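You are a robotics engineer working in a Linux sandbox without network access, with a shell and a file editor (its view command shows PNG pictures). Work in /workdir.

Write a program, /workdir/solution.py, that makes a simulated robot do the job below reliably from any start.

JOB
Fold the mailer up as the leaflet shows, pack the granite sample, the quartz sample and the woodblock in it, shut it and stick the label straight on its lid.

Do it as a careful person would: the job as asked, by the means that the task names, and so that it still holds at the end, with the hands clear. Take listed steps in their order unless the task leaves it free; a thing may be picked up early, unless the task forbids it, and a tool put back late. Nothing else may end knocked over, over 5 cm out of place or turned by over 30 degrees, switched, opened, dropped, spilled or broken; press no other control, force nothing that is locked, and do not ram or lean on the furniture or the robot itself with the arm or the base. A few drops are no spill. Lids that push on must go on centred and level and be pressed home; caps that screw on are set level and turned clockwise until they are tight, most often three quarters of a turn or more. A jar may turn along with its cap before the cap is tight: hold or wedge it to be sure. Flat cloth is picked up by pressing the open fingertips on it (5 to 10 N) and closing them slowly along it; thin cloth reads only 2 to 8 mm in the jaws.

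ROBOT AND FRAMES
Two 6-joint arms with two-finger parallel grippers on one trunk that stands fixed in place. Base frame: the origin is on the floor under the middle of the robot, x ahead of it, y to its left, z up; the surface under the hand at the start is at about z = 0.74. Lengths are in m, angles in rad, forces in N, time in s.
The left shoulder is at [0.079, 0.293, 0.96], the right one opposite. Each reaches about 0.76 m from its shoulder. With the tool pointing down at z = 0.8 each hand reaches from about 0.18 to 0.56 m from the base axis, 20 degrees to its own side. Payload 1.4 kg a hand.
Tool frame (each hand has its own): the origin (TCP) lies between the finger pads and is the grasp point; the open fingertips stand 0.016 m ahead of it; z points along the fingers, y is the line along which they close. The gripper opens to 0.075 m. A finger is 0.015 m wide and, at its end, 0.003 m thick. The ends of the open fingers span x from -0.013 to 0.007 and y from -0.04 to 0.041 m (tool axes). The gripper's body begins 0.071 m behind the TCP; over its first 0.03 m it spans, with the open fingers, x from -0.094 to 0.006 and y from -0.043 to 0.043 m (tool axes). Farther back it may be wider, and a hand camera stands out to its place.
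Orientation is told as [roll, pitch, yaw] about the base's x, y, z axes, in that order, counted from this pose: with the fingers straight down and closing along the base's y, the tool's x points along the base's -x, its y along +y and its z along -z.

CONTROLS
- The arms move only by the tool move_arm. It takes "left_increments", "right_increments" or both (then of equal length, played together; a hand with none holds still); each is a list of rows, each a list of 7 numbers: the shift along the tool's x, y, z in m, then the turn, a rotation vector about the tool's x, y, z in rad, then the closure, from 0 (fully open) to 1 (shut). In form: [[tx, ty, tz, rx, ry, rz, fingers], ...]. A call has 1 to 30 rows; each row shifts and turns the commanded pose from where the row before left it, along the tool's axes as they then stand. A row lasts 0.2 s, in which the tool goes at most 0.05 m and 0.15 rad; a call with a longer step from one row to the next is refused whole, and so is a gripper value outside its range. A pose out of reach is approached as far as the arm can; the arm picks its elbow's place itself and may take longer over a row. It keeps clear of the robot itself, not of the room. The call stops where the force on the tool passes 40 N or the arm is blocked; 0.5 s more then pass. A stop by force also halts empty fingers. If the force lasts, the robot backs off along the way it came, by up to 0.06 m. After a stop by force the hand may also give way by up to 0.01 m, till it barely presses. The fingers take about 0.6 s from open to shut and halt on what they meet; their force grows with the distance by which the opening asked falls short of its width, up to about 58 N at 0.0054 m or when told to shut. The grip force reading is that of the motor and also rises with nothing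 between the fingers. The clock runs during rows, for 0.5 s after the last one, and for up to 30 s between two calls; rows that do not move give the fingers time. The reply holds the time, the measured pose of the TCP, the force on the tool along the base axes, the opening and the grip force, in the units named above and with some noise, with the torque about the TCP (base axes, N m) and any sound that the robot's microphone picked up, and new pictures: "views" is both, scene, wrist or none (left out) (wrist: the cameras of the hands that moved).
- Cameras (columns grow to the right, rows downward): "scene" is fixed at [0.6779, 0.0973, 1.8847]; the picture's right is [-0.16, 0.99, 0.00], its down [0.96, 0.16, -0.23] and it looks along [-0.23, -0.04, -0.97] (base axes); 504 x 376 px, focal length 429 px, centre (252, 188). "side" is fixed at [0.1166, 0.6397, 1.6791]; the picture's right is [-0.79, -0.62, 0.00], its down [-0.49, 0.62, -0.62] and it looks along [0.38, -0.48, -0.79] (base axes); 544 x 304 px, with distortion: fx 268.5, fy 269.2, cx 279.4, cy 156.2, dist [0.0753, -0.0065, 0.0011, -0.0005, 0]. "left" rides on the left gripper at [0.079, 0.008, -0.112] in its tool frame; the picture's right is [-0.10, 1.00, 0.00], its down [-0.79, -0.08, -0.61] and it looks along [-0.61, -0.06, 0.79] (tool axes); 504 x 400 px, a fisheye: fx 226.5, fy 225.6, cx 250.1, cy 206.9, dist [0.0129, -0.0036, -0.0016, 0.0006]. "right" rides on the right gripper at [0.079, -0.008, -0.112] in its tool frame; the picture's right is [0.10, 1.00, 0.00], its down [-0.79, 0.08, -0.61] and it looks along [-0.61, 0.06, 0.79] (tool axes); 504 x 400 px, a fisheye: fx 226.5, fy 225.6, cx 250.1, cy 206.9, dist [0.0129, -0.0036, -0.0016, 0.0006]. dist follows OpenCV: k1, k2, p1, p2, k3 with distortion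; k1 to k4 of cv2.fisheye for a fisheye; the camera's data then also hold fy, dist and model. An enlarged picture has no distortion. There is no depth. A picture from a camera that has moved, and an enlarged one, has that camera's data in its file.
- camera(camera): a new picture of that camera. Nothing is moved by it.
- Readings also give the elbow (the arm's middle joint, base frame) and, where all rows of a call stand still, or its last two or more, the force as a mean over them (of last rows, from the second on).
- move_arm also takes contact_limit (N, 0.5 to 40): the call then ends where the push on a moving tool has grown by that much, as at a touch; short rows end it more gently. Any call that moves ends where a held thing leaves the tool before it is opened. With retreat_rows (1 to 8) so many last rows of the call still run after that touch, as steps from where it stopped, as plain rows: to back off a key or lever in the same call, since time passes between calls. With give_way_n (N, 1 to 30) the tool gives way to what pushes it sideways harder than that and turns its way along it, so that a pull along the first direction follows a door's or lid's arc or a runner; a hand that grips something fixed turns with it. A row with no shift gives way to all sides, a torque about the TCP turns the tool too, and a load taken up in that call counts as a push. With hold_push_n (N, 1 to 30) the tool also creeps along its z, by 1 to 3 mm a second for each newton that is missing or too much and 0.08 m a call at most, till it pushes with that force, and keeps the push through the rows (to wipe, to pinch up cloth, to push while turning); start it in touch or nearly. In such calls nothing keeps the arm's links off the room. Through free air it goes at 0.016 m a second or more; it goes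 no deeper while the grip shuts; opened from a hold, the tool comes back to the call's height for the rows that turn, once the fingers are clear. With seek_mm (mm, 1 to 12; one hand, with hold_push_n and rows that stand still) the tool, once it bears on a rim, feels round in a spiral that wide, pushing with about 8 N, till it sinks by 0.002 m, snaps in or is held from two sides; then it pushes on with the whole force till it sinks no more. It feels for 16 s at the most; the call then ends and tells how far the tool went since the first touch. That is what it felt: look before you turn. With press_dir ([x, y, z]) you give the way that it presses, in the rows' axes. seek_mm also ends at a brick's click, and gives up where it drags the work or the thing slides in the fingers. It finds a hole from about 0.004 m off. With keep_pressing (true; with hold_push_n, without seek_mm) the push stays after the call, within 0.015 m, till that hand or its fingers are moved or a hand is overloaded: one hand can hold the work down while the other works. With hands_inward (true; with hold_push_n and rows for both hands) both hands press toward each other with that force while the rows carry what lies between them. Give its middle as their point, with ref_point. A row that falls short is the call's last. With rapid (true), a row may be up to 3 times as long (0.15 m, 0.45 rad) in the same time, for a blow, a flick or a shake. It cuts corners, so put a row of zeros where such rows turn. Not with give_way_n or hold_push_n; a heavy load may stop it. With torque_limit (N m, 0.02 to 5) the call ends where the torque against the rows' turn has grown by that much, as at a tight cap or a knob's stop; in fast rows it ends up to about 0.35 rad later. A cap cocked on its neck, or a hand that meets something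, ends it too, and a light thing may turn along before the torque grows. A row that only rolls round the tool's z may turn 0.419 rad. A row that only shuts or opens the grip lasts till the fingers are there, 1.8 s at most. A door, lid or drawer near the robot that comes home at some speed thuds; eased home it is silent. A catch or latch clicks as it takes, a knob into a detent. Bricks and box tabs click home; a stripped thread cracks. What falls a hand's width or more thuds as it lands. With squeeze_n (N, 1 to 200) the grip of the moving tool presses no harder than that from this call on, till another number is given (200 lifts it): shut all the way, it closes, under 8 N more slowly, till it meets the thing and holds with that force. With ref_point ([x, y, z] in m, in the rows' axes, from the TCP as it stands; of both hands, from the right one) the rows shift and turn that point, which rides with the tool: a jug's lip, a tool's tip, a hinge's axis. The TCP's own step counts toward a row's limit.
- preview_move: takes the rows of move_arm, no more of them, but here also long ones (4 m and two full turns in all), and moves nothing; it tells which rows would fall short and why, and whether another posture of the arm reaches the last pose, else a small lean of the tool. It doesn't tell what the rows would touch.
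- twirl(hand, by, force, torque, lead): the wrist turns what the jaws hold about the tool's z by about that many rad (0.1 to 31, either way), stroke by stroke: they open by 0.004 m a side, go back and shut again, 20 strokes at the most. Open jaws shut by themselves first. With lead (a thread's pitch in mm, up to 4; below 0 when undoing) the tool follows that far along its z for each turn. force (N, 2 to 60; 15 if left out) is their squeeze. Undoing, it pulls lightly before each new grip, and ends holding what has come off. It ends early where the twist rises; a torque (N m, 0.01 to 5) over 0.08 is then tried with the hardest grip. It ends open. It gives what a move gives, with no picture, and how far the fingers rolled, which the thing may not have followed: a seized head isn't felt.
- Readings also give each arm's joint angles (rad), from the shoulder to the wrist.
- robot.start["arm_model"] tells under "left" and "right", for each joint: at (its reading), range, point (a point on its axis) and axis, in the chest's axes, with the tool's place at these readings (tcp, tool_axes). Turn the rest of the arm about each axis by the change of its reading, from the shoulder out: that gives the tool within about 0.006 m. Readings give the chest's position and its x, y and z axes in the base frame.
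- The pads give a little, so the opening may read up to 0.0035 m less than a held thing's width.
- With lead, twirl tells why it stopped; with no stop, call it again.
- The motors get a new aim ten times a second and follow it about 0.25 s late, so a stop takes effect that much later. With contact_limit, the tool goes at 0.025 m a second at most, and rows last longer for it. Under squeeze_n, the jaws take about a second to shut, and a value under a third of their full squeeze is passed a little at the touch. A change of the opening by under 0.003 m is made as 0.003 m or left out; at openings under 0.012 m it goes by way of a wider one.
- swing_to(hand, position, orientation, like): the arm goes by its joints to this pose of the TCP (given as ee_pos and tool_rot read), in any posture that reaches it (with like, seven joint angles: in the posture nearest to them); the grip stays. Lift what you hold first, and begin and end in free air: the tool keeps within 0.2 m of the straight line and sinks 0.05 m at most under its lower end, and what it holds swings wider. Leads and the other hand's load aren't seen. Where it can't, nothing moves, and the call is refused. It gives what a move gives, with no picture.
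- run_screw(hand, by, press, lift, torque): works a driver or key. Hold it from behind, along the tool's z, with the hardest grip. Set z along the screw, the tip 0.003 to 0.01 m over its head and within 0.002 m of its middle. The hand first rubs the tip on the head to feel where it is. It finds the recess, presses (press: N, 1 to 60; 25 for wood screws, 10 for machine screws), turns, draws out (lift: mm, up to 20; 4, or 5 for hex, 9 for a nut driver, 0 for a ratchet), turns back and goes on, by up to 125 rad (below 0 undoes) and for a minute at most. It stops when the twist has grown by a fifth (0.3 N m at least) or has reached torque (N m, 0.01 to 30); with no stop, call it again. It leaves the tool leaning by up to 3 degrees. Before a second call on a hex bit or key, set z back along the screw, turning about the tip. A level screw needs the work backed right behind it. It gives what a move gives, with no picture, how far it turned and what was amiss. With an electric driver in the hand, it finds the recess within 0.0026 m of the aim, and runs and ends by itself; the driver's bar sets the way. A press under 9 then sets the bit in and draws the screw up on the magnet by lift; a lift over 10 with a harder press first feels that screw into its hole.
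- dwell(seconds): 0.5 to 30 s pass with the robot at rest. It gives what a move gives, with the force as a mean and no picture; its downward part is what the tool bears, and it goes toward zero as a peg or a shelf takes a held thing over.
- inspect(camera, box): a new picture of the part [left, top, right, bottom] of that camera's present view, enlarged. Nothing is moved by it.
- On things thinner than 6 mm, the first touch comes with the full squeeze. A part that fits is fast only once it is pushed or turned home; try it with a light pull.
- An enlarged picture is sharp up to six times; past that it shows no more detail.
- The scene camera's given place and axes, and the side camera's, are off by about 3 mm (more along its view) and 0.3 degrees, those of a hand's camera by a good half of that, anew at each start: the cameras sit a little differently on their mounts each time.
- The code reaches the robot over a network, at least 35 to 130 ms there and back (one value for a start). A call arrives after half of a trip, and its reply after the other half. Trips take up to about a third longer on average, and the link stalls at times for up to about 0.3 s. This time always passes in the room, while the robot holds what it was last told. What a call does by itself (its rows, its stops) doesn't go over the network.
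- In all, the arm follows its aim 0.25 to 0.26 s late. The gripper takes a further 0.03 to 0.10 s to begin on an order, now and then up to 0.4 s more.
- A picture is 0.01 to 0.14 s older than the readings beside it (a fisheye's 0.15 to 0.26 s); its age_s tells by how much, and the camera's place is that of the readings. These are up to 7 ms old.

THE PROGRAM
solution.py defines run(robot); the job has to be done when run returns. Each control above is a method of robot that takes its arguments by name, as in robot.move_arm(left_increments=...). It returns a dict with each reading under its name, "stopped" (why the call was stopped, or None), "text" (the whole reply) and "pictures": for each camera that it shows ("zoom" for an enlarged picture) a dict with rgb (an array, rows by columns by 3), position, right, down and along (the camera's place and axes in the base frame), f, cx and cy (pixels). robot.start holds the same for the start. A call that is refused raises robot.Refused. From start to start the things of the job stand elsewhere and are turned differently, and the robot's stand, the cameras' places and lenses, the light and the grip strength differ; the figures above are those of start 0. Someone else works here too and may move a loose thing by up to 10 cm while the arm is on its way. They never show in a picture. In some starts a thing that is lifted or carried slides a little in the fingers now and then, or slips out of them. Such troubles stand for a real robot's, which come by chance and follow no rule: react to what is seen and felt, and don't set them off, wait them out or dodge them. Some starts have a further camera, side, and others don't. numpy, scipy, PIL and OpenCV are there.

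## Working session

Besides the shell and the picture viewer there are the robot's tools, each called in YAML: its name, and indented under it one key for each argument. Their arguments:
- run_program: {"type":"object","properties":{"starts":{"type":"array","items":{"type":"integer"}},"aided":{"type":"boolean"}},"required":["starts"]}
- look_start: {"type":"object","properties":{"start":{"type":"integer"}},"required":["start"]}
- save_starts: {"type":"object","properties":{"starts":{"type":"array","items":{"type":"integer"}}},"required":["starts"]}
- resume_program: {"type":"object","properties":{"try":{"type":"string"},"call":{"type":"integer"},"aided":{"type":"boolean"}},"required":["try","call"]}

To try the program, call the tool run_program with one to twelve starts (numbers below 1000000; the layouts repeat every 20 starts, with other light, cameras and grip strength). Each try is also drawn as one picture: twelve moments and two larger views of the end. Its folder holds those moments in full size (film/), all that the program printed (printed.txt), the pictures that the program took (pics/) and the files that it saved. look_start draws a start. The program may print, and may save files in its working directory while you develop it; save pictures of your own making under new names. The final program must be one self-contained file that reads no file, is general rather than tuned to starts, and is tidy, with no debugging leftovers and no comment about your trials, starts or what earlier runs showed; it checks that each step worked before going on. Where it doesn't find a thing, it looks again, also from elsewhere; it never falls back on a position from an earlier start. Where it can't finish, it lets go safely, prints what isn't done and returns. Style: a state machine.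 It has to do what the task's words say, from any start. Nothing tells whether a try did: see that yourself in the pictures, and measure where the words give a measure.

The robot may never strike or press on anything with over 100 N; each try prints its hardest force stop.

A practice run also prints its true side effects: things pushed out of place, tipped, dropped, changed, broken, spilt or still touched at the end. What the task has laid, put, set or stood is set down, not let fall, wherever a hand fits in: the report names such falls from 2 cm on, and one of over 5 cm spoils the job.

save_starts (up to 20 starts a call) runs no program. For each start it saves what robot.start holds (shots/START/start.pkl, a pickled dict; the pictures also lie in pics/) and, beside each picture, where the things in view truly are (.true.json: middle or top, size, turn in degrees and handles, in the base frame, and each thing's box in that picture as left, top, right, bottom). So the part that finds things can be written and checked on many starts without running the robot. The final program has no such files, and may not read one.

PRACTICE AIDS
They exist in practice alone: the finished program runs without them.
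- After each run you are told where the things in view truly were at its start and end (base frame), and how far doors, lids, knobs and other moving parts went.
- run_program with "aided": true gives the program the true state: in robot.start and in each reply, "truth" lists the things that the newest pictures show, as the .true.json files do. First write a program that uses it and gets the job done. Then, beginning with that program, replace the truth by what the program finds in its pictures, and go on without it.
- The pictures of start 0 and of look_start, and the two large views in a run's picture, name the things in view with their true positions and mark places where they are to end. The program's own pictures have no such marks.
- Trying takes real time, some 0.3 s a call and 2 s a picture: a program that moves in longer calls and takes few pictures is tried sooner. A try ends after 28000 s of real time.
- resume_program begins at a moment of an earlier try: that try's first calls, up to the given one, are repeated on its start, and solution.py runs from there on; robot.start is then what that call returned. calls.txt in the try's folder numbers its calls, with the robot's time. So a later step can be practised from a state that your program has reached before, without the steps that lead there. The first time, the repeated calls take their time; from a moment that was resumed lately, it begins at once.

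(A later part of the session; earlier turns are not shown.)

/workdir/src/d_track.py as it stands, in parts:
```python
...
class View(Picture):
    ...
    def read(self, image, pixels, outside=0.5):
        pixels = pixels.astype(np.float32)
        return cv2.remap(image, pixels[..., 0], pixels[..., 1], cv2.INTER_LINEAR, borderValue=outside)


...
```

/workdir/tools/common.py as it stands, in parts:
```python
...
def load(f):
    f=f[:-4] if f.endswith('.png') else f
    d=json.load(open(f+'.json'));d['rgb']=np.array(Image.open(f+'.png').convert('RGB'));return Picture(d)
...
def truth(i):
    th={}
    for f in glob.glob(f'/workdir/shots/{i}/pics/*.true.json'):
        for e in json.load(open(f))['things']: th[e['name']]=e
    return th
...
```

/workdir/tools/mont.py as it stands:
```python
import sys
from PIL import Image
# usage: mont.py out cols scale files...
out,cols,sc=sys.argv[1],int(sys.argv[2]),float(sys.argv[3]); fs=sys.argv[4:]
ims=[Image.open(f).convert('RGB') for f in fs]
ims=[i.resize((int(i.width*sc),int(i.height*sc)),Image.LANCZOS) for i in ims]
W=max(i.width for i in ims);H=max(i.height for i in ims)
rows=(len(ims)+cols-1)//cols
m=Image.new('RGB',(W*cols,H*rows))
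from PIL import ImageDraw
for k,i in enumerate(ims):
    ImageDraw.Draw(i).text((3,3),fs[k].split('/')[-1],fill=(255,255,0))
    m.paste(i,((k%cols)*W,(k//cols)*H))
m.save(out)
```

```bash
cd /workdir; cat tools/common.py tools/body.py tools/dry.py; cat exp/base.py exp/flap.py exp/e11.py exp/e12.py exp/e13.py
```

```text
import sys,json,pickle,glob,os
for _f in sorted(glob.glob('/workdir/src/[a-y]_*.py')): exec(compile(open(_f).read(),_f,'exec'))
def to_rpy(R): return Rotation.from_matrix(R @ DOWN).as_euler('xyz')
from PIL import Image,ImageDraw
np.set_printoptions(precision=4,suppress=True,linewidth=200)
def load(f):
    f=f[:-4] if f.endswith('.png') else f
    d=json.load(open(f+'.json'));d['rgb']=np.array(Image.open(f+'.png').convert('RGB'));return Picture(d)
def plane(pic,o,a,b,ra,rb,res,grid=0.01):
    A,B=np.meshgrid(np.arange(ra[0],ra[1],res),np.arange(rb[1],rb[0],-res))
    im=Image.fromarray(pic.sample(o+A[...,None]*a+B[...,None]*b))
    if grid:
        d=ImageDraw.Draw(im,'RGBA')
        for k in range(int(np.ceil(ra[0]/grid)),int(ra[1]/grid)+1):
            x=(k*grid-ra[0])/res;d.line([x,0,x,im.height],fill=(0,255,255,160 if k%5==0 else 50))
            if k%2==0:d.text((x+1,0),str(round(k*grid*1000)),fill=(255,255,0))
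        for k in range(int(np.ceil(rb[0]/grid)),int(rb[1]/grid)+1):
            y=(rb[1]-k*grid)/res;d.line([0,y,im.width,y],fill=(0,255,255,160 if k%5==0 else 50))
            if k%2==0:d.text((0,y),str(round(k*grid*1000)),fill=(255,255,0))
    return im
HALF=np.array([(0,-111),(8,-114),(11,-122),(100.5,-122),(100.5,-120.5),(130,-118.5),(155,-104),(155,-61.5),(167,-60.5),(167,-56.5),(234.5,-53.5),(234.5,53.5),(167,56.5),(167,60.5),(155,61.5),(155,104),(130,118.5),(100.5,120.5),(100,126.5),(110,131),(120,139),(130,150),(138,161),(146.5,174),(146.5,211.5),(92.5,230),(92.5,237),(87.5,237),(87.5,272),(86,280),(81,287.5),(74,292.5),(65,294)])*1e-3
OUT=np.r_[HALF,HALF[::-1]*[-1,1]]
def truth(i):
    th={}
    for f in glob.glob(f'/workdir/shots/{i}/pics/*.true.json'):
        for e in json.load(open(f))['things']: th[e['name']]=e
    return th
def loadv(f):
    f=f[:-4] if f.endswith('.png') else f
    d=json.load(open(f+'.json'));d['rgb']=np.array(Image.open(f+'.png').convert('RGB'));return View(d)
def overlay(v,m,scale=2,guess=None,allrim=False):
    im=Image.fromarray(v.rgb).resize((v.rgb.shape[1]*scale,v.rgb.shape[0]*scale),Image.BICUBIC);d=ImageDraw.Draw(im)
    def dots(px,col):
        for x,y in (px+0.5)*scale-0.5: d.rectangle([x-.5,y-.5,x+.5,y+.5],fill=col)
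    if guess: dots(outline_points(v,guess)[2],(255,255,0))
    if allrim:
        fr=list(m.frames().values());dots(v.project(np.array([fr[n][1]+fr[n][0][:,:2]@uv*MM for n,uv in zip(RIM_PANEL,RIM_PLACE)])),(0,255,255))
    _,P,px,ac=outline_points(v,m)
    if len(px):
        e=find_edges(v,px,ac,3);ok=np.abs(e)<1.2;dots(px[ok],(0,255,0));dots(px[~ok],(255,0,0))
    return im
from scipy.spatial import cKDTree

TIP = 0.016
FINGER = np.array([[0, -5, 2.5], [20, -23, 7], [30, -33, 9], [52, -54, 19], [68, -94, 26], [80, -94, 27]]) * 1e-3


def hand_cloud(opening, pitch=0.008):
    """Points on the hand's skin in the tool's frame."""
    pts = []
    for h in np.r_[0, 0.004, np.arange(0.008, 0.081, pitch)]:
        x0, t = np.interp(h, FINGER[:, 0], FINGER[:, 1]), np.interp(h, FINGER[:, 0], FINGER[:, 2])
        for x in np.linspace(x0, 0.007, int((0.007 - x0) / pitch) + 2):
            pts += [(x, s * (opening / 2 + y), h) for s in (-1, 1) for y in (0, t / 2, t)]
    pts += [(x, y, h) for x in np.linspace(-0.096, 0.007, 11) for y in np.linspace(-0.043, 0.043, 9) for h in (0.08, 0.105)]
    pts += [(-0.044 + 0.029 * math.cos(a), 0.029 * math.sin(a), h)
            for a in np.linspace(0, 6.28, 16) for h in np.arange(0.11, 0.17, 0.011)]
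    pts += [(-0.093, y, 0.126) for y in (-0.016, 0, 0.016)]
    pts += [(x, 0, 0.138) for x in np.arange(-0.01, 0.08, 0.01)]
    pts += [(0.088 + a, y, 0.138 + b) for a, b in ((0.016, 0), (0, 0.016), (-0.016, 0), (0, -0.016)) for y in (-0.019, 0, 0.019)]
    pts = np.array(pts)
    pts[:, 2] = TIP - pts[:, 2]
    return pts


def arm_balls(hand, q):
    """Centres and radii of balls that cover the arm from its shoulder to its wrist."""
    P, A, _, _ = chain(hand, q)
    balls = []
    for a, b, r in ((P[1], P[2], 0.045), (P[2], P[3], 0.045), (P[3], P[4], 0.045)):
        balls += [(*(a + (b - a) * k), r) for k in np.linspace(0, 1, int(np.linalg.norm(b - a) / 0.03) + 2)]
    balls += [(*(P[4] + A[4] * SIDE[hand] * k), 0.037) for k in (0.03, 0.06)]
    return np.array(balls)
"""dry run: python3 tools/dry.py start [file] ; reports joint margins, hand-hand gap, table gap"""
exec(open('/workdir/tools/common.py').read());exec(open('/workdir/src/body.py').read())
import functools
@functools.lru_cache(None)
def cloud(w): return hand_cloud(w*0.001)
def gaps(st):
    C={};B={};out={}
    for h,(p,R,w) in st.items():
        C[h]=cloud(int(round(w*200))*5)@R.T+p;q=solve_arm(h,p,R);out['m'+h[0]]=margin(h,p,R)
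        B[h]=arm_balls(h,q) if q is not None else np.array([[0,0,5.,0]])
        out['cam'+h[0]]=C[h][-12:,2].min()-0.74
        allp=np.r_[np.c_[C[h],np.zeros(len(C[h]))],B[h][8:]]
        d=np.maximum(np.abs(allp[:,:3]-[0.0,0,0.865])-[0.13,0.39,0.025],0);out['body'+h[0]]=(np.linalg.norm(d,axis=1)-allp[:,3]).min()
    d=cKDTree(C['left']).query(C['right'])[0].min()
    for a,b in (('left','right'),('right','left')):
        d=min(d,(cKDTree(C[a]).query(B[b][:,:3])[0]-B[b][:,3]).min())
    d=min(d,(np.linalg.norm(B['left'][:,None,:3]-B['right'][None,:,:3],axis=2)-B['left'][:,None,3]-B['right'][None,:,3]).min())
    out['hh']=d
    return out
class Fake:
    class Refused(Exception): pass
    def __init__(s,i,start=None):
        s.start=start or pickle.load(open(f'/workdir/shots/{i%20}/start.pkl','rb'))
        if 'truth' not in s.start: s.start['truth']=list(truth(i%20).values())
        s.st={h:(np.array(s.start[h+'_ee_pos']),from_rpy(s.start[h+'_tool_rot']),s.start[h+'_width']) for h in SIDE};s.t=0;s.n=0;s.start['dry']=1
        s.pics=pickle.load(open(f'/workdir/shots/{i%20}/start.pkl','rb'))['pictures']
    def reply(s):
        r={'stopped':None,'text':'t: 0','t':s.t,'truth':s.start['truth'],'pictures':dict(s.pics,zoom=s.pics['scene'])}
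        for h,(p,R,w) in s.st.items():
            q=solve_arm(h,p,R)
            r.update({h+'_ee_pos':list(p),h+'_tool_rot':list(to_rpy(R)),h+'_width':w,h+'_wrist_force':[0,0,0],h+'_finger_force':0,h+'_joint angles':list(np.insert(q if q is not None else np.zeros(6),2,0))})
        return r
    def move_arm(s,left_increments=None,right_increments=None,**k):
        s.n+=1;rows={'left':left_increments,'right':right_increments};n=len(left_increments or right_increments);worst={}
        assert n<=30
        for i in range(n):
            for h,r in rows.items():
                if r:
                    p,R,w=s.st[h];x=np.array(r[i]);assert np.linalg.norm(x[:3])<=0.05 and np.linalg.norm(x[3:6])<=0.15,x
                    s.st[h]=(p+R@x[:3],R@from_rotvec(x[3:6]),0.075*(1-x[6]))
            for key,v in gaps(s.st).items(): worst[key]=min(worst.get(key,9),v)
        s.t+=0.2*n+0.6
        lim={'m':0.06,'c':0.025,'b':0.02,'h':0.02}
        bad={k:round(float(v),3) for k,v in worst.items() if v<lim[k[0]] and (s.real or k[0]!='c')}
        if bad: print('call',s.n,'t %.1f'%s.t,bad)
        return s.reply()
    def camera(s,**k): s.n+=1;return s.reply()
    inspect=camera
    def dwell(s,seconds): s.n+=1;s.t+=seconds;return s.reply()
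if __name__=='__main__':
    import warnings;warnings.simplefilter('ignore')
    src=open('/workdir/solution.py').read();os.makedirs('/tmp/dry',exist_ok=True);os.chdir('/tmp/dry')
    for i in sys.argv[1:]:
        for real in (1,0):
            ns={};exec(src,ns);f=Fake(int(i));f.real=real;print('start',i,'real' if real else 'commanded')
            if real: ns['pushed']=lambda h,p,R,a,b:(p,R)
            ns['run'](f)
        print('  end t=%.0f calls %d'%(f.t,f.n))
import json,pickle
TRACE=[]
np.set_printoptions(precision=4,suppress=True,linewidth=200)
LOG=open('log.txt','w')
def log(*a): print(*a,file=LOG,flush=True)
def pitch_tool(heading, tilt=0.0, lean=0.0):
    return rot(EZ,math.radians(heading))@rot(EY,-math.radians(tilt))@rot(EX,math.radians(lean))@DOWN
def cs(a): return math.cos(math.radians(a)),math.sin(math.radians(a))
class Rig:
    """waypoint: dict(p=contact point, R, w=opening, f=force, k=-1/0/1 which pad, v=step)"""
    def __init__(s,robot):
        s.robot=robot;s.r=robot.start
        s.cmd={h:s.pose(h) for h in SIDE}
        s.aim={h:dict(p=s.cmd[h][0]+0.016*s.cmd[h][1][:,2],R=s.cmd[h][1],w=s.r[h+'_width'],f=np.zeros(3),k=0) for h in SIDE}
        s.n=0
    def pose(s,h): return np.array(s.r[h+'_ee_pos']),from_rpy(s.r[h+'_tool_rot'])
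    def off(s,a): return np.array([0,a['k']*a['w']/2,0.016])
    def tip(s,h):
        p,R=s.pose(h);return p+R@s.off(s.aim[h])
    def force(s,h): return np.array(s.r.get(h+'_mean force',s.r[h+'_wrist_force']))
    def command(s,h,a): return pushed(h,a['p']-a['R']@s.off(a),a['R'],a['p'],a['f'])
    def rows(s,h,way,step,turn):
        a=s.aim[h];out=[]
        for w in way:
            b={**a,**w};b.pop('v',None);b['p']=np.array(b['p'],float);b['f']=np.array(b['f'],float)
            if b['k']!=a['k']:
                a2={**a,'k':b['k']};a2['p']=a['p']+a['R']@(s.off(a2)-s.off(a));a=a2
            rv=rotvec(a['R'].T@b['R']);(p0,R0),(p1,R1)=s.command(h,a),s.command(h,b)
            n=max(1,w.get('n',1),math.ceil(max(np.linalg.norm(b['p']-a['p'])/w.get('v',step),np.linalg.norm(p1-p0)/max(0.012,w.get('v',step)),np.linalg.norm(rotvec(R0.T@R1))/turn,abs(b['w']-a['w'])/0.03)))
            b.pop('n',None)
            for i in range(1,n+1):
                t=i/n;m={key:a[key]+(b[key]-a[key])*t for key in 'pwf'};m['R']=a['R']@from_rotvec(rv*t);m['k']=b['k'];m['g']=b.get('g');out.append(m)
            a=b
        return out
    def move(s,step=0.035,turn=0.12,rest=0,opts={},**ways):
        seq={h:s.rows(h,w,step,turn) for h,w in ways.items()}
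        n=max(len(v) for v in seq.values())+rest
        for h in seq: seq[h]+= [seq[h][-1]]*(n-len(seq[h]))
        for i in range(0,n,30):
            args={}
            for h in seq:
                rows=[]
                for a in seq[h][i:i+30]:
                    p,R=s.command(h,a)
                    p0,R0=s.cmd[h];rows.append([*map(float,R0.T@(p-p0)),*map(float,rotvec(R0.T@R)),float(min(1,max(0,1-(a['w'] if a.get('g') is None else a['g'])/0.075)))]);s.cmd[h]=(p,R);s.aim[h]=a
                args[h+'_increments']=rows
            s.r=s.robot.move_arm(**args,**opts);s.n+=1
            TRACE.append({'n':s.n,'cmd':dict(s.cmd),'aim':dict(s.aim),'r':{k:v for k,v in s.r.items() if k not in ('pictures','text')}});pickle.dump(TRACE,open('trace.pkl','wb'))
            for l in s.r['text'].split('\n'):
                if not l.startswith(('t:','left_','right_','chest')) and 'joints allow' not in l: log('TEXT',l)
            if s.r['stopped'] or 'out of reach' in s.r['text']:
                for h in seq:
                    s.cmd[h]=s.pose(h);s.aim[h]={**s.aim[h],'p':s.tip(h),'R':s.cmd[h][1],'f':np.zeros(3)}
                return False
        return True
    def pic(s,c):
        r=s.robot.camera(camera=c);s.n+=1;s.truth={e['name']:e for e in r.get('truth',[])};return Picture(r['pictures'][c])
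    def zoom(s,p,half,c='scene'):
        if not hasattr(s,'fixed'): s.fixed={}
        if c not in s.fixed: s.fixed[c]=Picture(s.robot.start['pictures'][c]) if c in s.robot.start.get('pictures',{}) else s.pic(c)
        pic=s.fixed[c]
        u,v=pic.project(p);k=half*pic.f[0]/np.linalg.norm(p-pic.position)
        H,W=pic.rgb.shape[:2]
        r=s.robot.inspect(camera=c,box=[int(max(0,u-k*1.34)),int(max(0,v-k)),int(min(W,u+k*1.34)),int(min(H,v+k))]);s.n+=1
        s.truth={e['name']:e for e in r.get('truth',[])};return Picture(r['pictures']['zoom'])
    def angles(s,tag=''):
        m=s.truth.get('mailer',{'centre':[0,0,0],'yaw':0})
        log('    ',tag,np.round(s.M.T@(np.array(m['centre'])-s.c)*1000),m['yaw']-s.yaw,m.get('tilt'),{''.join(w[0] for w in n.split()[1:]):e['now'] for n,e in s.truth.items() if abs(e.get('now',0))>0.25})
    def frame(s):
        m=s.truth['mailer'];s.c=np.array(m['centre'][:2]+[0.74]);s.yaw=m['yaw'];s.M=rot(EZ,math.radians(s.yaw))
    def at(s,u,v,w): return s.c+s.M@np.array([u,v,w])*0.001
    def F(s,u,v,w): return s.M@np.array([u,v,w],float)
    def say(s,tag,h): log(tag,'#%d t=%.1f'%(s.n,s.r['t']),h[0],'aim',np.round(s.M.T@(s.aim[h]['p']-s.c)*1000),'is',np.round(s.M.T@(s.tip(h)-s.c)*1000,1),'F',np.round(-s.M.T@s.force(h),1),'w',s.r[h+'_width'])
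    def look(s,tag,h): s.say(tag,h);s.pic(h);s.angles()
Z=np.zeros(3)
class Flap:
    def __init__(s,g,hinge,inw,L,name):
        s.h=g.at(*hinge,1.5);s.inw=g.F(*inw,0);s.L=L;s.name='mailer '+name;s.g=g
    def P(s,d,z): return s.h-s.inw*d*0.001+EZ*(z-1.5)*0.001
    def arc(s,a,r,dz=0,off=0): c,n=cs(a);return s.P(r*c+off*n,1.5+r*n+dz-off*c)
    def frc(s,a,n,t): c,k=cs(a);return s.inw*(n*c+t*k)+EZ*(-n*k+t*c)
    def tool(s,side,tilt=0,yaw=0,lean=8):
        """side=+1: heading is inward turned by +90"""
        H=math.degrees(math.atan2(s.inw[1],s.inw[0]))+90*side
        R=pitch_tool(H+yaw*side,tilt,-lean*side)
        return R,-np.sign(R[:,1]@s.inw)
    def now(s,h):
        if 'dry' in s.g.robot.start: return 15
        g=s.g
        for c in (h,'zoom'):
            g.pic(c) if c!='zoom' else g.zoom(s.arc(45,s.L/2),0.05)
            if s.name in g.truth: g.angles();return g.truth[s.name]['now']
        g.angles('unseen');return None
def hold(g,o,uv,R,F=25): return [dict(p=g.at(*uv,120),R=R,w=0.075,k=0,f=Z),dict(p=g.at(*uv,15)),dict(p=g.at(*uv,2),v=0.004),dict(f=[0,0,-F],n=4)]
def pry(g,h,fl,R,k,N,T,top,first={},shrink=0):
    L=fl.L
    g.move(**{h:[dict(p=fl.P(L+11,100),R=R,w=0.075,k=k,f=Z),dict(p=fl.P(L+11,15)),dict(p=fl.P(L+11,-2),v=0.004),dict(f=[0,0,-4])]},**first,rest=2)
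    g.say('down',h);z=(g.tip(h)[2]-0.74)*1000
    g.move(**{h:[dict(p=fl.P(L,z),f=fl.frc(0,N,-2),n=4)]},rest=2);g.say('edge',h)
    g.move(**{h:[dict(p=fl.arc(a,L-shrink*(a/top)**2,z-1.5),f=fl.frc(a,N,T),n=1) for a in np.linspace(0,top,13)]},rest=2);g.say('lift',h);a1=fl.now(h)
    g.move(**{h:[dict(p=fl.arc(top,L+12,-3),f=Z,n=3)]});a2=fl.now(h)
    log('PRY',fl.name,a1,a2)
    return a2 or 0
def catch(g,h,fl,a0):
    L=fl.L;e=L*math.sin(math.radians(a0));d=min(15,e-1)
    return [dict(p=fl.P(L+10,e-d+1),f=Z),dict(p=fl.arc(a0,L,-d),f=fl.frc(a0,2,0),v=0.01)]+[dict(p=fl.arc(a,L,-d),f=fl.frc(a,2,0.5)) for a in np.linspace(a0,50,5)[1:]]
def run(robot):
    g=Rig(robot)
    g.truth={e['name']:e for e in robot.start['truth']};g.frame()
    H=g.yaw+90;Y=lambda y:abs(g.yaw-y)<1.5
    def lift(h,fl,side,N,T,angles,spin,sh=0,first={},off=Z,fside=Z,tilt=8,yaw=18,w=0.07):
        R,k=fl.tool(side,tilt,yaw,8);L=fl.L;ax=np.cross(-fl.inw,EZ)
        way=[dict(p=fl.P(L+11,100)+off,R=R,w=w,k=k,f=Z),dict(p=fl.P(L+11,15)+off)]
        g.move(**{h:way+[dict(p=fl.P(L+11,-2)+off,v=0.005),dict(f=[0,0,-4])]},**first,rest=2)
        z=(g.tip(h)[2]-0.74)*1000
        g.move(**{h:[dict(p=fl.P(L+6,z),f=fside+[0,0,-2],n=2),dict(p=fl.P(L,z),f=fl.frc(0,4,-2)+fside,n=3),dict(f=fl.frc(0,N,-2)+fside,n=2)]},rest=2)
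        st=lambda:'r %.1f z %.1f N %.1f Fz %.1f'%(math.hypot((g.tip(h)-fl.h)@fl.inw*1000,(g.tip(h)[2]-0.74)*1000-z)-L,(g.tip(h)[2]-0.74)*1000-z,-g.force(h)@fl.inw,-g.force(h)[2])
        log('edge',round(z,1),st());a0=0
        for a1 in angles:
            g.move(**{h:[dict(p=fl.arc(a,L-sh*(a/angles[-1])**2,z-1.5),R=rot(ax,math.radians(a*spin))@R,f=fl.frc(a,N,T*min(1,0.3+a/13))+fside) for a in np.linspace(a0,a1,5)[1:]]},rest=2);a0=a1
            log(a1,st());g.pic(h);g.angles()
        g.move(**{h:[dict(f=Z,n=2),dict(p=fl.arc(a0,L+12,z),n=2),dict(R=R)]});g.pic(h);g.angles('free')
        return g.truth.get(fl.name,{'now':0})['now'] if 'dry' not in robot.start else 15
    def front(h,o,side,N,spin):
        fl=Flap(g,(25*side,-59),(0,1),63,'front wall')
        hd=hold(g,o,(15*side,38),pitch_tool(H-90*side,25),30);hd[0]['w']=0.05
        a=lift(h,fl,side,N,2.5,[12,24,38],spin,first={o:hd})
        if a<6: a=lift(h,fl,side,N+3,2.5,[12,24,38],0.6-spin)
        if a<6: return
        g.move(**{o:[dict(f=Z,n=3),dict(p=g.at(15*side,38,30)),dict(p=g.at(-95*side,0,30))]+hold(g,o,(-95*side,0),pitch_tool(H-90*side,38),28)[1:]+[dict(R=pitch_tool(H-90*side,38),w=0.05)]})
        fl=Flap(g,(60*side,-59),(0,1),63,'front wall');R,k=fl.tool(side,20,0,8)
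        way=[dict(p=fl.P(80,20),R=R,w=0.04)]+catch(g,h,fl,a);a0=55
        for top in (120,180):
            g.move(**{h:way+[dict(p=fl.arc(a,50,0,1.5),f=fl.frc(a,0,3)) for a in np.linspace(a0,top,int((top-a0)/12)+2)]},step=0.015,rest=2);g.say('held',h);fl.now(h)
            a0=0.58*top-30
            g.move(**{h:[dict(p=fl.arc(a,50+(8 if a<50 else 0),0,1.5),f=Z) for a in np.linspace(top,a0,6)]},step=0.03);g.say('free',h);fl.now(h);way=[]
    if Y(-74): front('right','left',1,9,0)
    if Y(-102): front('left','right',-1,9,0.6)
    if Y(-70):
        fl=Flap(g,(-103.3,0),(1,0),131.2,'left outer wall');first={'right':hold(g,'right',(60,0),pitch_tool(H+90,30))}
        for N,spin in ((3,0.8),(5,0.8),(7,0.4)):
            if lift('left',fl,1,N,0.75,[12,22,32,42],spin,5,first)>3: break
            first={}
    if Y(-82):
        fl=Flap(g,(-103.3,62),(1,0),63.7,'left outer wall');first={'right':hold(g,'right',(60,30),pitch_tool(H+90,30))}
        for N,yaw in ((5,18),(7,8)):
            if lift('left',fl,1,N,1.5,[12,24,40],0.3,0,first,off=g.F(0,0.008,0),fside=g.F(0,-2,0),yaw=yaw,tilt=4)>3: break
            first={}
    if Y(-84):
        h='left';R=pitch_tool(H,0);p=g.at(0,20,3)
        g.move(left=[dict(p=p+EZ*0.08,R=R,w=0.075),dict(p=p+EZ*0.012),dict(p=p,v=0.004),dict(f=[0,0,-5])],rest=2);g.look('press',h)
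        for F,d,a in ((5,(-0.03,0,0),0),(5,(0,-0.03,0),0),(5,(0,0,0),-20),(14,(0,0,0),20),(14,(0.03,0,0),0),(22,(0,0,0),-20)):
            p=p+d;R=rot(EZ,math.radians(a))@R
            g.move(left=[dict(f=[0,0,-F],n=2),dict(p=p,R=R,n=6)],rest=2);g.look(str((F,d,a,np.round(np.degrees(g.r['left_tool_rot'][2])-H))),h)
def run(robot):
    g=Rig(robot)
    g.truth={e['name']:e for e in robot.start['truth']};g.frame()
    H=g.yaw+90;Y=lambda y:abs(g.yaw-y)<1.5
    def lift(h,fl,side,N,T,angles,spin,sh=0,first={},off=Z,fside=Z,tilt=8,yaw=18,w=0.07):
        R,k=fl.tool(side,tilt,yaw,8);L=fl.L;ax=np.cross(-fl.inw,EZ)
        way=[dict(p=fl.P(L+11,100)+off,R=R,w=w,k=k,f=Z),dict(p=fl.P(L+11,15)+off)]
        g.move(**{h:way+[dict(p=fl.P(L+11,-2)+off,v=0.005),dict(f=[0,0,-4])]},**first,rest=2)
        z=(g.tip(h)[2]-0.74)*1000
        g.move(**{h:[dict(p=fl.P(L+6,z),f=fside+[0,0,-2],n=2),dict(p=fl.P(L,z),f=fl.frc(0,4,-2)+fside,n=3),dict(f=fl.frc(0,N,-2)+fside,n=2)]},rest=2)
        st=lambda:'r %.1f z %.1f N %.1f Fz %.1f'%(math.hypot((g.tip(h)-fl.h)@fl.inw*1000,(g.tip(h)[2]-0.74)*1000-z)-L,(g.tip(h)[2]-0.74)*1000-z,-g.force(h)@fl.inw,-g.force(h)[2])
        log('edge',round(z,1),st());a0=0
        for a1 in angles:
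            g.move(**{h:[dict(p=fl.arc(a,L-sh*(a/angles[-1])**2,z-1.5),R=rot(ax,math.radians(a*spin))@R,f=fl.frc(a,N,T*min(1,0.3+a/13))+fside) for a in np.linspace(a0,a1,5)[1:]]},rest=2);a0=a1
            log(a1,st());g.pic(h);g.angles()
        g.move(**{h:[dict(f=Z,n=2),dict(p=fl.arc(a0,L+12,z),n=2),dict(R=R)]});g.pic(h);g.angles('free')
        return g.truth.get(fl.name,{'now':0})['now'] if 'dry' not in robot.start else 15
    def reframe():
        g.zoom(g.at(0,0,0),0.1)
        if 'mailer' in g.truth: g.frame()
    def pinch(h,hinge,inw,L,name,side,P=25,sq=13,tilt=0,yaw=0,gap=6,top=50):
        for bias in (0,4,-4):
            reframe();fl=Flap(g,hinge,inw,L,name);ax=np.cross(-fl.inw,EZ)
            R,k=fl.tool(side,tilt,yaw,2.3+bias);mid=L+gap-37.5
            tq=lambda:round(float(np.array(g.r.get(h+'_ft_torque',Z))@ax),2)
            g.move(**{h:[dict(p=fl.P(mid,90),R=R,w=0.075,g=None,k=0,f=Z),dict(p=fl.P(mid,18))]},rest=2);t0=tq()
            g.move(**{h:[dict(p=fl.P(mid,1),v=0.004),dict(f=[0,0,-P],n=4)]},rest=2);g.say('press',h);log('torque',t0,tq());g.pic(h)
            g.move(**{h:[dict(g=0.045,n=5)]},opts=dict(squeeze_n=sq));g.say('shut',h);w=g.r[h+'_width']
            if 'dry' in robot.start: w=0.069
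            g.aim[h]={**g.aim[h],'w':w};a0=0
            for a1 in (12,28,top):
                g.move(**{h:[dict(k=-k,R=rot(ax,math.radians(a))@R,f=np.array([0,0,-P])) for a in np.linspace(a0,a1,5)[1:]]},rest=2);a0=a1
                g.say('roll %d'%a1,h);log('torque',tq(),'grip',g.r[h+'_finger_force']);now=fl.now(h)
                if (now or 0)<2 and a1==12: break
            p=g.aim[h]['p']
            g.move(**{h:[dict(f=Z,n=3),dict(g=0.075,n=2),dict(p=p+EZ*0.03+fl.inw*0.01),dict(p=p+EZ*0.09,R=R,g=None,w=0.075)]},opts=dict(squeeze_n=200));now=fl.now(h)
            log('PINCH',name,'bias',bias,'tilt',tilt,'->',now)
            if (now or 0)>3: break
    def park(h): g.move(**{h:[dict(p=[0.25,0.4*SIDE[h],0.92],R=pitch_tool(0),k=0)]})
    if Y(-74) and g.c[1]<0.08:
        park('left');pinch('right',(40,-59),(0,1),63,'front wall',1,tilt=28,top=36);pinch('right',(173.2,0),(-1,0),61.3,'right inner wall',-1,gap=5,tilt=25,top=45)
    if Y(-118):
        park('right');pinch('left',(-40,-59),(0,1),63,'front wall',-1,tilt=8,top=40);pinch('left',(-99.8,85),(1,0),55.2,'left back ear',1,P=18,sq=10,tilt=15,gap=9,top=40)
    if Y(-74) and g.c[1]>0.08:
        pinch('left',(-173.2,0),(1,0),61.3,'left inner wall',1,P=18,sq=10,tilt=0,gap=5);pinch('left',(-99.8,85),(1,0),55.2,'left back ear',1,P=12,sq=7,tilt=8,gap=9)
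    if Y(-70):
        fl=Flap(g,(-103.3,0),(1,0),131.2,'left outer wall');first={'right':hold(g,'right',(60,0),pitch_tool(H+90,30))}
        for N,spin in ((3,0.8),(5,0.8),(7,0.4)):
            if lift('left',fl,1,N,0.75,[12,22,32,42],spin,5,first)>3: break
            first={}
    if Y(-82):
        fl=Flap(g,(-103.3,62),(1,0),63.7,'left outer wall');first={'right':hold(g,'right',(60,30),pitch_tool(H+90,30))}
        for N,yaw in ((5,18),(7,8)):
            if lift('left',fl,1,N,1.5,[12,24,40],0.3,0,first,off=g.F(0,0.008,0),fside=g.F(0,-2,0),yaw=yaw,tilt=4)>3: break
            first={}
    if Y(-84):
        h='left';R=pitch_tool(H,0);p=g.at(0,20,3)
        g.move(left=[dict(p=p+EZ*0.08,R=R,w=0.075),dict(p=p+EZ*0.012),dict(p=p,v=0.004),dict(f=[0,0,-5])],rest=2);g.look('press',h)
        for F,d,a in ((5,(-0.03,0,0),0),(5,(0,-0.03,0),0),(5,(0,0,0),-20),(14,(0,0,0),20),(14,(0.03,0,0),0),(22,(0,0,0),-20)):
            p=p+d;R=rot(EZ,math.radians(a))@R
            g.move(left=[dict(f=[0,0,-F],n=2),dict(p=p,R=R,n=6)],rest=2);g.look(str((F,d,a,np.round(np.degrees(g.r['left_tool_rot'][2])-H))),h)
def run(robot):
    g=Rig(robot)
    g.truth={e['name']:e for e in robot.start['truth']};g.frame()
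    rng=np.random.default_rng(int(g.c[0]*1000))
    def park(h): return [dict(p=[0.25,0.45*SIDE[h],0.92],R=pitch_tool(0),k=0,f=Z)]
    def shot(h,tag):
        g.pic(h);TRACE[-1]['pic']=g.n;TRACE[-1]['tag']=tag;TRACE[-1]['hand']=h;pickle.dump(TRACE,open('trace.pkl','wb'))
    g.move(left=park('left'),right=park('right'))
    for h,s in SIDE.items():
        n=0
        while n<12:
            p=np.array([rng.uniform(0.3,0.52),g.c[1]+s*rng.uniform(-0.05,0.2),rng.uniform(0.775,0.83)])
            R=pitch_tool(-s*rng.uniform(-25,95),rng.uniform(-5,35),rng.uniform(-25,25))
            if margin(h,p-0.016*R[:,2],R)<0.2 or p[1]<-0.1: continue
            g.move(**{h:[dict(p=p,R=R,w=0.03)]},rest=2);shot(h,'free');n+=1
        R=pitch_tool(-s*20,10);p=g.at(-s*70,0,3)
        g.move(**{h:[dict(p=p+EZ*0.04,R=R,w=0.0),dict(p=p+EZ*0.012)]},rest=2);shot(h,'over')
        g.move(**{h:[dict(p=p,v=0.004),dict(f=[0,0,-3])]},rest=2);shot(h,'press')
        for f in ([0,0,-10],[0,0,-22],[6,0,-22],[-6,0,-22],[0,6,-22],[0,-6,-22],[0,0,-3]):
            g.move(**{h:[dict(f=f,n=3)]},rest=2);shot(h,'press')
        g.move(**{h:[dict(f=Z),dict(p=p+EZ*0.03)]},rest=2);shot(h,'over')
        g.move(**{h:[dict(p=p+EZ*0.12)]+park(h)})
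```

```bash
cd /workdir; ls shots/0 shots/0/pics runs/015_start* view | head -100; cat shots/0/pics/000_scene.true.json
```

```text
runs/015_start17:
calls.txt
film
film.png
log.txt
pics
printed.txt
solution.py
trace.pkl

runs/015_start2:
calls.txt
film
film.png
log.txt
pics
printed.txt
solution.py
trace.pkl

runs/015_start3:
calls.txt
film
film.png
log.txt
pics
printed.txt
solution.py
trace.pkl

shots/0:
pics
start.pkl

shots/0/pics:
000_left.json
000_left.png
000_left.true.json
000_right.json
000_right.png
000_right.true.json
000_scene.json
000_scene.png
000_scene.true.json
000_side.json
000_side.png
000_side.true.json

view:
a.png
b.png
l0.png
m.png
s0.png
scenes0.png
scenes1.png
{"time_s": 0.0, "things": [{"name": "mailer", "centre": [0.404, 0.047, 0.741], "size": [0.206, 0.118, 0.003], "yaw": -116.0, "tilt": 0, "foot_top_z": [0.74, 0.743], "box": [206, 149, 292, 226]}, {"name": "granite sample", "centre": [0.302, 0.351, 0.749], "size": [0.04, 0.072, 0.018], "yaw": 43.0, "tilt": 0, "foot_top_z": [0.74, 0.758], "box": [349, 154, 379, 181]}, {"name": "mailer inside", "top": [0.407, 0.045, 0.743], "size": [0.162, 0.091], "yaw": -116.0}, {"name": "quartz sample", "centre": [0.417, 0.337, 0.749], "size": [0.04, 0.072, 0.018], "yaw": 120.0, "tilt": 0, "foot_top_z": [0.74, 0.758], "box": [342, 192, 367, 222]}, {"name": "woodblock", "centre": [0.51, -0.247, 0.749], "size": [0.04, 0.072, 0.018], "yaw": -13.0, "tilt": 0, "foot_top_z": [0.74, 0.758], "box": [119, 195, 151, 219]}, {"name": "label", "centre": [0.694, -0.269, 0.815], "size": [0.06, 0.08, 0.0], "yaw": -117.0, "tilt": 0, "foot_top_z": [0.815, 0.816], "box": [82, 253, 122, 295]}, {"name": "mailer left front ear", "centre": [0.379, 0.199, 0.741], "handles": [[0.392, 0.216, 0.741]], "moves": "turns", "axis": [0.9, -0.44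, 0.0], "pivot": [0.366, 0.177, 0.741], "now": -0.0, "shut_open": [90.0, 0.0], "box": [293, 180, 317, 199]}, {"name": "mailer front wall", "centre": [0.322, 0.086, 0.741], "moves": "turns", "axis": [0.44, 0.9, 0.0], "pivot": [0.351, 0.073, 0.741], "now": 0.0, "shut_open": [90.0, 0.0], "box": [232, 132, 292, 190]}, {"name": "mailer left outer wall", "centre": [0.463, 0.168, 0.741], "moves": "turns", "axis": [0.9, -0.44, 0.0], "pivot": [0.449, 0.14, 0.741], "now": -0.0, "shut_open": [90.0, 0.0], "box": [268, 191, 312, 239]}, {"name": "mailer left wall top", "centre": [0.478, 0.199, 0.741], "moves": "turns", "axis": [0.9, -0.44, 0.0], "pivot": [0.477, 0.196, 0.741], "now": 0.0, "shut_open": [90.0, 0.0], "box": [288, 205, 313, 240]}, {"name": "mailer left inner wall", "centre": [0.493, 0.23, 0.741], "handles": [[0.504, 0.251, 0.741]], "moves": "turns", "axis": [0.9, -0.44, 0.0], "pivot": [0.48, 0.202, 0.741], "now": 0.0, "shut_open": [90.0, 0.0], "box": [290, 206, 331, 252]}, {"name": "mailer left back ear", "centre": [0.539, 0.121, 0.741], "handles": [[0.545, 0.141, 0.741]], "moves": "turns", "axis": [0.9, -0.44, 0.0], "pivot": [0.529, 0.096, 0.741], "now": 0.0, "shut_open": [90.0, 0.0], "box": [254, 226, 282, 251]}, {"name": "mailer back wall", "centre": [0.485, 0.007, 0.741], "moves": "turns", "axis": [-0.44, -0.9, 0.0], "pivot": [0.457, 0.021, 0.741], "now": -0.0, "shut_open": [90.0, 0.0], "box": [193, 183, 267, 244]}, {"name": "mailer right front ear", "centre": [0.268, -0.027, 0.741], "handles": [[0.262, -0.048, 0.741]], "moves": "turns", "axis": [-0.9, 0.44, 0.0], "pivot": [0.278, -0.003, 0.741], "now": -0.0, "shut_open": [90.0, 0.0], "box": [218, 127, 244, 149]}, {"name": "mailer right outer wall", "centre": [0.344, -0.074, 0.741], "moves": "turns", "axis": [-0.9, 0.44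, 0.0], "pivot": [0.358, -0.046, 0.741], "now": -0.0, "shut_open": [90.0, 0.0], "box": [187, 137, 231, 183]}, {"name": "mailer right wall top", "centre": [0.329, -0.106, 0.741], "moves": "turns", "axis": [-0.9, 0.44, 0.0], "pivot": [0.33, -0.103, 0.741], "now": 0.0, "shut_open": [90.0, 0.0], "box": [186, 137, 212, 169]}]}
```

View /workdir/start0/pics/000_scene.png

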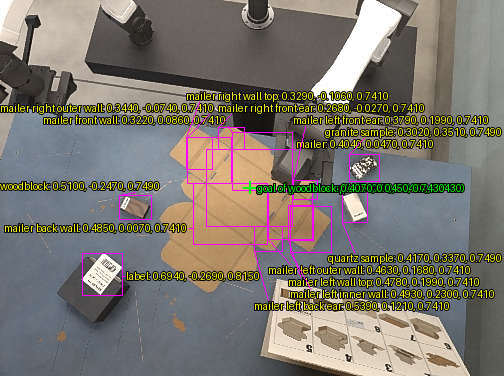

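```bash
cd /workdir; ls runs; for f in view/*.png; do python3 -c "from PIL import Image;import sys;print(sys.argv[1],Image.open(sys.argv[1]).size)" $f; done; ls runs/001*/pics | head -40
```

```text
002_start4
003_start2
004_start2
005_start2
006_start12
006_start17
006_start2
007_start12
007_start2
007_start8
008_start12
008_start17
008_start2
009_start12
009_start17
009_start2
010_start12
010_start17
010_start2
010_start8
011_start12
011_start17
011_start2
011_start3
011_start8
012_start12
012_start17
012_start2
012_start8
013_start12
013_start17
013_start2
014_start1
014_start12
014_start18
014_start2
014_start5
014_start8
015_start17
015_start2
015_start3
view/a.png (2016, 1600)
view/b.png (1812, 902)
view/l0.png (1512, 1200)
view/m.png (1359, 676)
view/s0.png (1512, 1128)
view/scenes0.png (2016, 1128)
view/scenes1.png (2016, 1128)ls: cannot access 'runs/001*/pics': No such file or directory
```

```bash
cd /workdir; python3 - <<'E'
exec(open('tools/common.py').read())
for i in range(20):
    t=truth(i)
    print(i,' '.join('%s(%.2f,%.2f,%d)'%(n[:2],*t[n]['centre'][:2],t[n]['yaw']) if n in t else n[:2]+'?' for n in ['mailer','granite sample','quartz sample','woodblock','label']), [n for n in t if not n.startswith('mailer') and n not in ['granite sample','quartz sample','woodblock','label']], 'side' in pickle.load(open(f'shots/{i}/start.pkl','rb'))['pictures'])
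E
```

```text
0 ma(0.40,0.05,-116) gr(0.30,0.35,43) qu(0.42,0.34,120) wo(0.51,-0.25,-13) la(0.69,-0.27,-117) [] True
1 ma(0.35,0.12,-74) gr(0.38,0.47,8) qu(0.51,0.46,43) wo(0.26,-0.22,59) la(0.39,-0.31,-99) [] True
2 ma(0.41,0.06,-70) gr(0.54,0.47,45) qu(0.61,0.32,15) wo(0.34,-0.26,-23) la(0.60,-0.25,-88) [] True
3 ma(0.45,-0.04,-106) gr(0.54,0.38,-96) qu(0.63,0.22,64) wo(0.43,-0.45,-84) la(0.57,-0.39,-88) ['label feeder'] True
4 ma(0.47,-0.09,31) gr(0.41,0.34,153) qu(0.50,0.32,-141) wo(0.45,-0.38,160) la(0.64,-0.39,-65) [] True
5 ma(0.36,0.13,-118) gr(0.37,0.40,160) qu(0.50,0.37,-61) wo(0.35,-0.21,49) la(0.62,-0.23,-105) [] True
6 ma(0.49,-0.03,14) gr(0.29,0.24,67) qu(0.40,0.41,116) wo(0.27,-0.18,28) la(0.44,-0.25,-98) [] True
7 ma(0.47,0.16,-138) gr(0.52,0.36,75) qu(0.35,0.42,-122) wo(0.39,-0.16,75) la(0.48,-0.27,-88) [] True
8 ma(0.34,0.09,-82) gr(0.36,0.37,77) qu(0.47,0.33,-34) wo(0.36,-0.37,57) la(0.48,-0.32,-82) [] True
9 ma(0.45,0.10,-47) gr(0.34,0.44,-150) qu(0.46,0.43,153) wo(0.46,-0.28,39) la(0.53,-0.19,-95) [] True
10 ma(0.45,0.16,49) gr(0.60,0.43,-116) qu(0.33,0.42,-109) wo(0.39,-0.28,125) la(0.55,-0.13,-98) [] True
11 ma(0.45,0.02,-151) gr(0.58,0.39,67) qu(0.43,0.41,-141) wo(0.37,-0.32,72) la(0.48,-0.41,-81) [] True
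12 ma(0.43,0.05,-74) gr(0.36,0.37,96) qu(0.45,0.31,0) wo(0.33,-0.28,-76) la(0.53,-0.24,-72) [] True
13 ma(0.45,0.33,157) gr(0.54,0.53,-96) qu(0.65,0.42,12) wo(0.44,-0.26,-174) la(0.66,-0.09,-107) [] True
14 ma(0.47,0.07,57) gr(0.48,0.32,91) qu(0.62,0.34,-149) wo(0.47,-0.37,66) la(0.61,-0.31,-70) [] True
15 ma(0.50,0.13,164) gr(0.67,0.32,136) qu(0.41,0.31,-77) wo(0.51,-0.28,-91) la(0.70,-0.19,-81) [] True
16 ma(0.35,0.00,29) gr(0.36,0.37,68) qu(0.53,0.45,-139) wo(0.31,-0.27,-148) la(0.41,-0.26,-63) [] True
17 ma(0.45,0.02,-102) gr(0.30,0.30,5) qu(0.44,0.35,76) wo(0.32,-0.30,171) la(0.52,-0.24,-121) [] True
18 ma(0.46,0.19,-84) gr(0.39,0.47,37) qu(0.54,0.43,91) wo(0.36,-0.20,129) la(0.69,-0.21,-67) [] True
19 ma(0.42,0.18,137) gr(0.34,0.40,135) qu(0.49,0.38,-50) wo(0.32,-0.20,-46) la(0.49,-0.22,-81) [] True
```

View /workdir/view/scenes0.png

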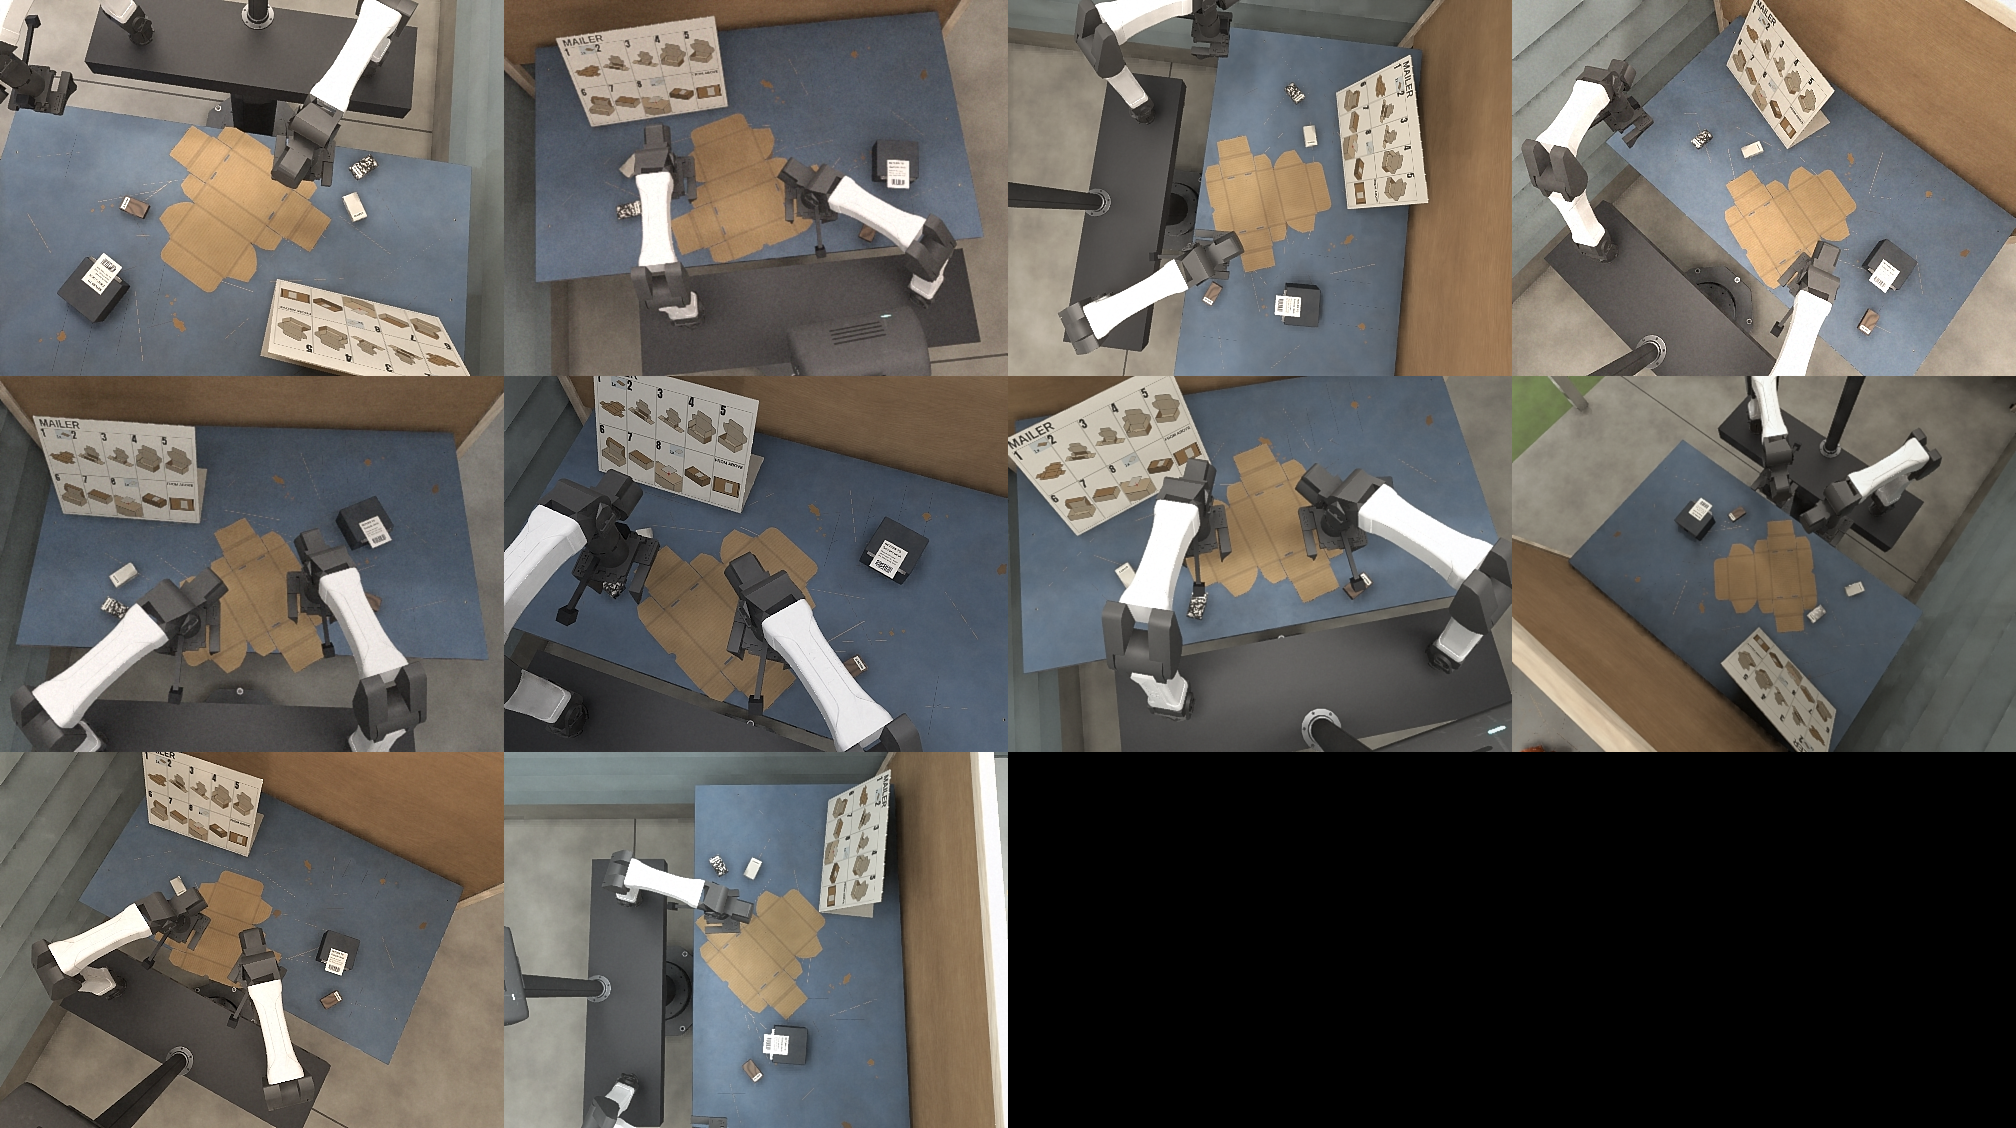

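```bash
cd /workdir; ls runs/002_start4/pics runs/003_start2/pics | head -60; cat runs/002_start4/calls.txt | head -30
```

```text
runs/002_start4/pics:
000_left.json
000_left.png
000_right.json
000_right.png
000_scene.json
000_scene.png
000_side.json
000_side.png
001_zoom.json
001_zoom.png
002_zoom.json
002_zoom.png
003_zoom.json
003_zoom.png
004_zoom.json
004_zoom.png
005_zoom.json
005_zoom.png
006_zoom.json
006_zoom.png
007_zoom.json
007_zoom.png
008_zoom.json
008_zoom.png
009_zoom.json
009_zoom.png
010_left.json
010_left.png

runs/003_start2/pics:
000_left.json
000_left.png
000_right.json
000_right.png
000_scene.json
000_scene.png
000_side.json
000_side.png
041_zoom.json
041_zoom.png
045_zoom.json
045_zoom.png
048_zoom.json
048_zoom.png
052_zoom.json
052_zoom.png
055_zoom.json
055_zoom.png
1 0.1 s inspect
2 0.1 s inspect
3 0.2 s inspect
4 0.3 s inspect
5 0.3 s inspect
6 0.4 s inspect
7 0.5 s inspect
8 0.6 s inspect
9 0.6 s inspect
10 0.7 s camera
```

```bash
cd /workdir; python3 tools/mont.py view/a.png 3 1 runs/002_start4/pics/00[1-6]_zoom.png; python3 -c "from PIL import Image;print(Image.open('view/a.png').size)"
```

```text
(1512, 752)
```

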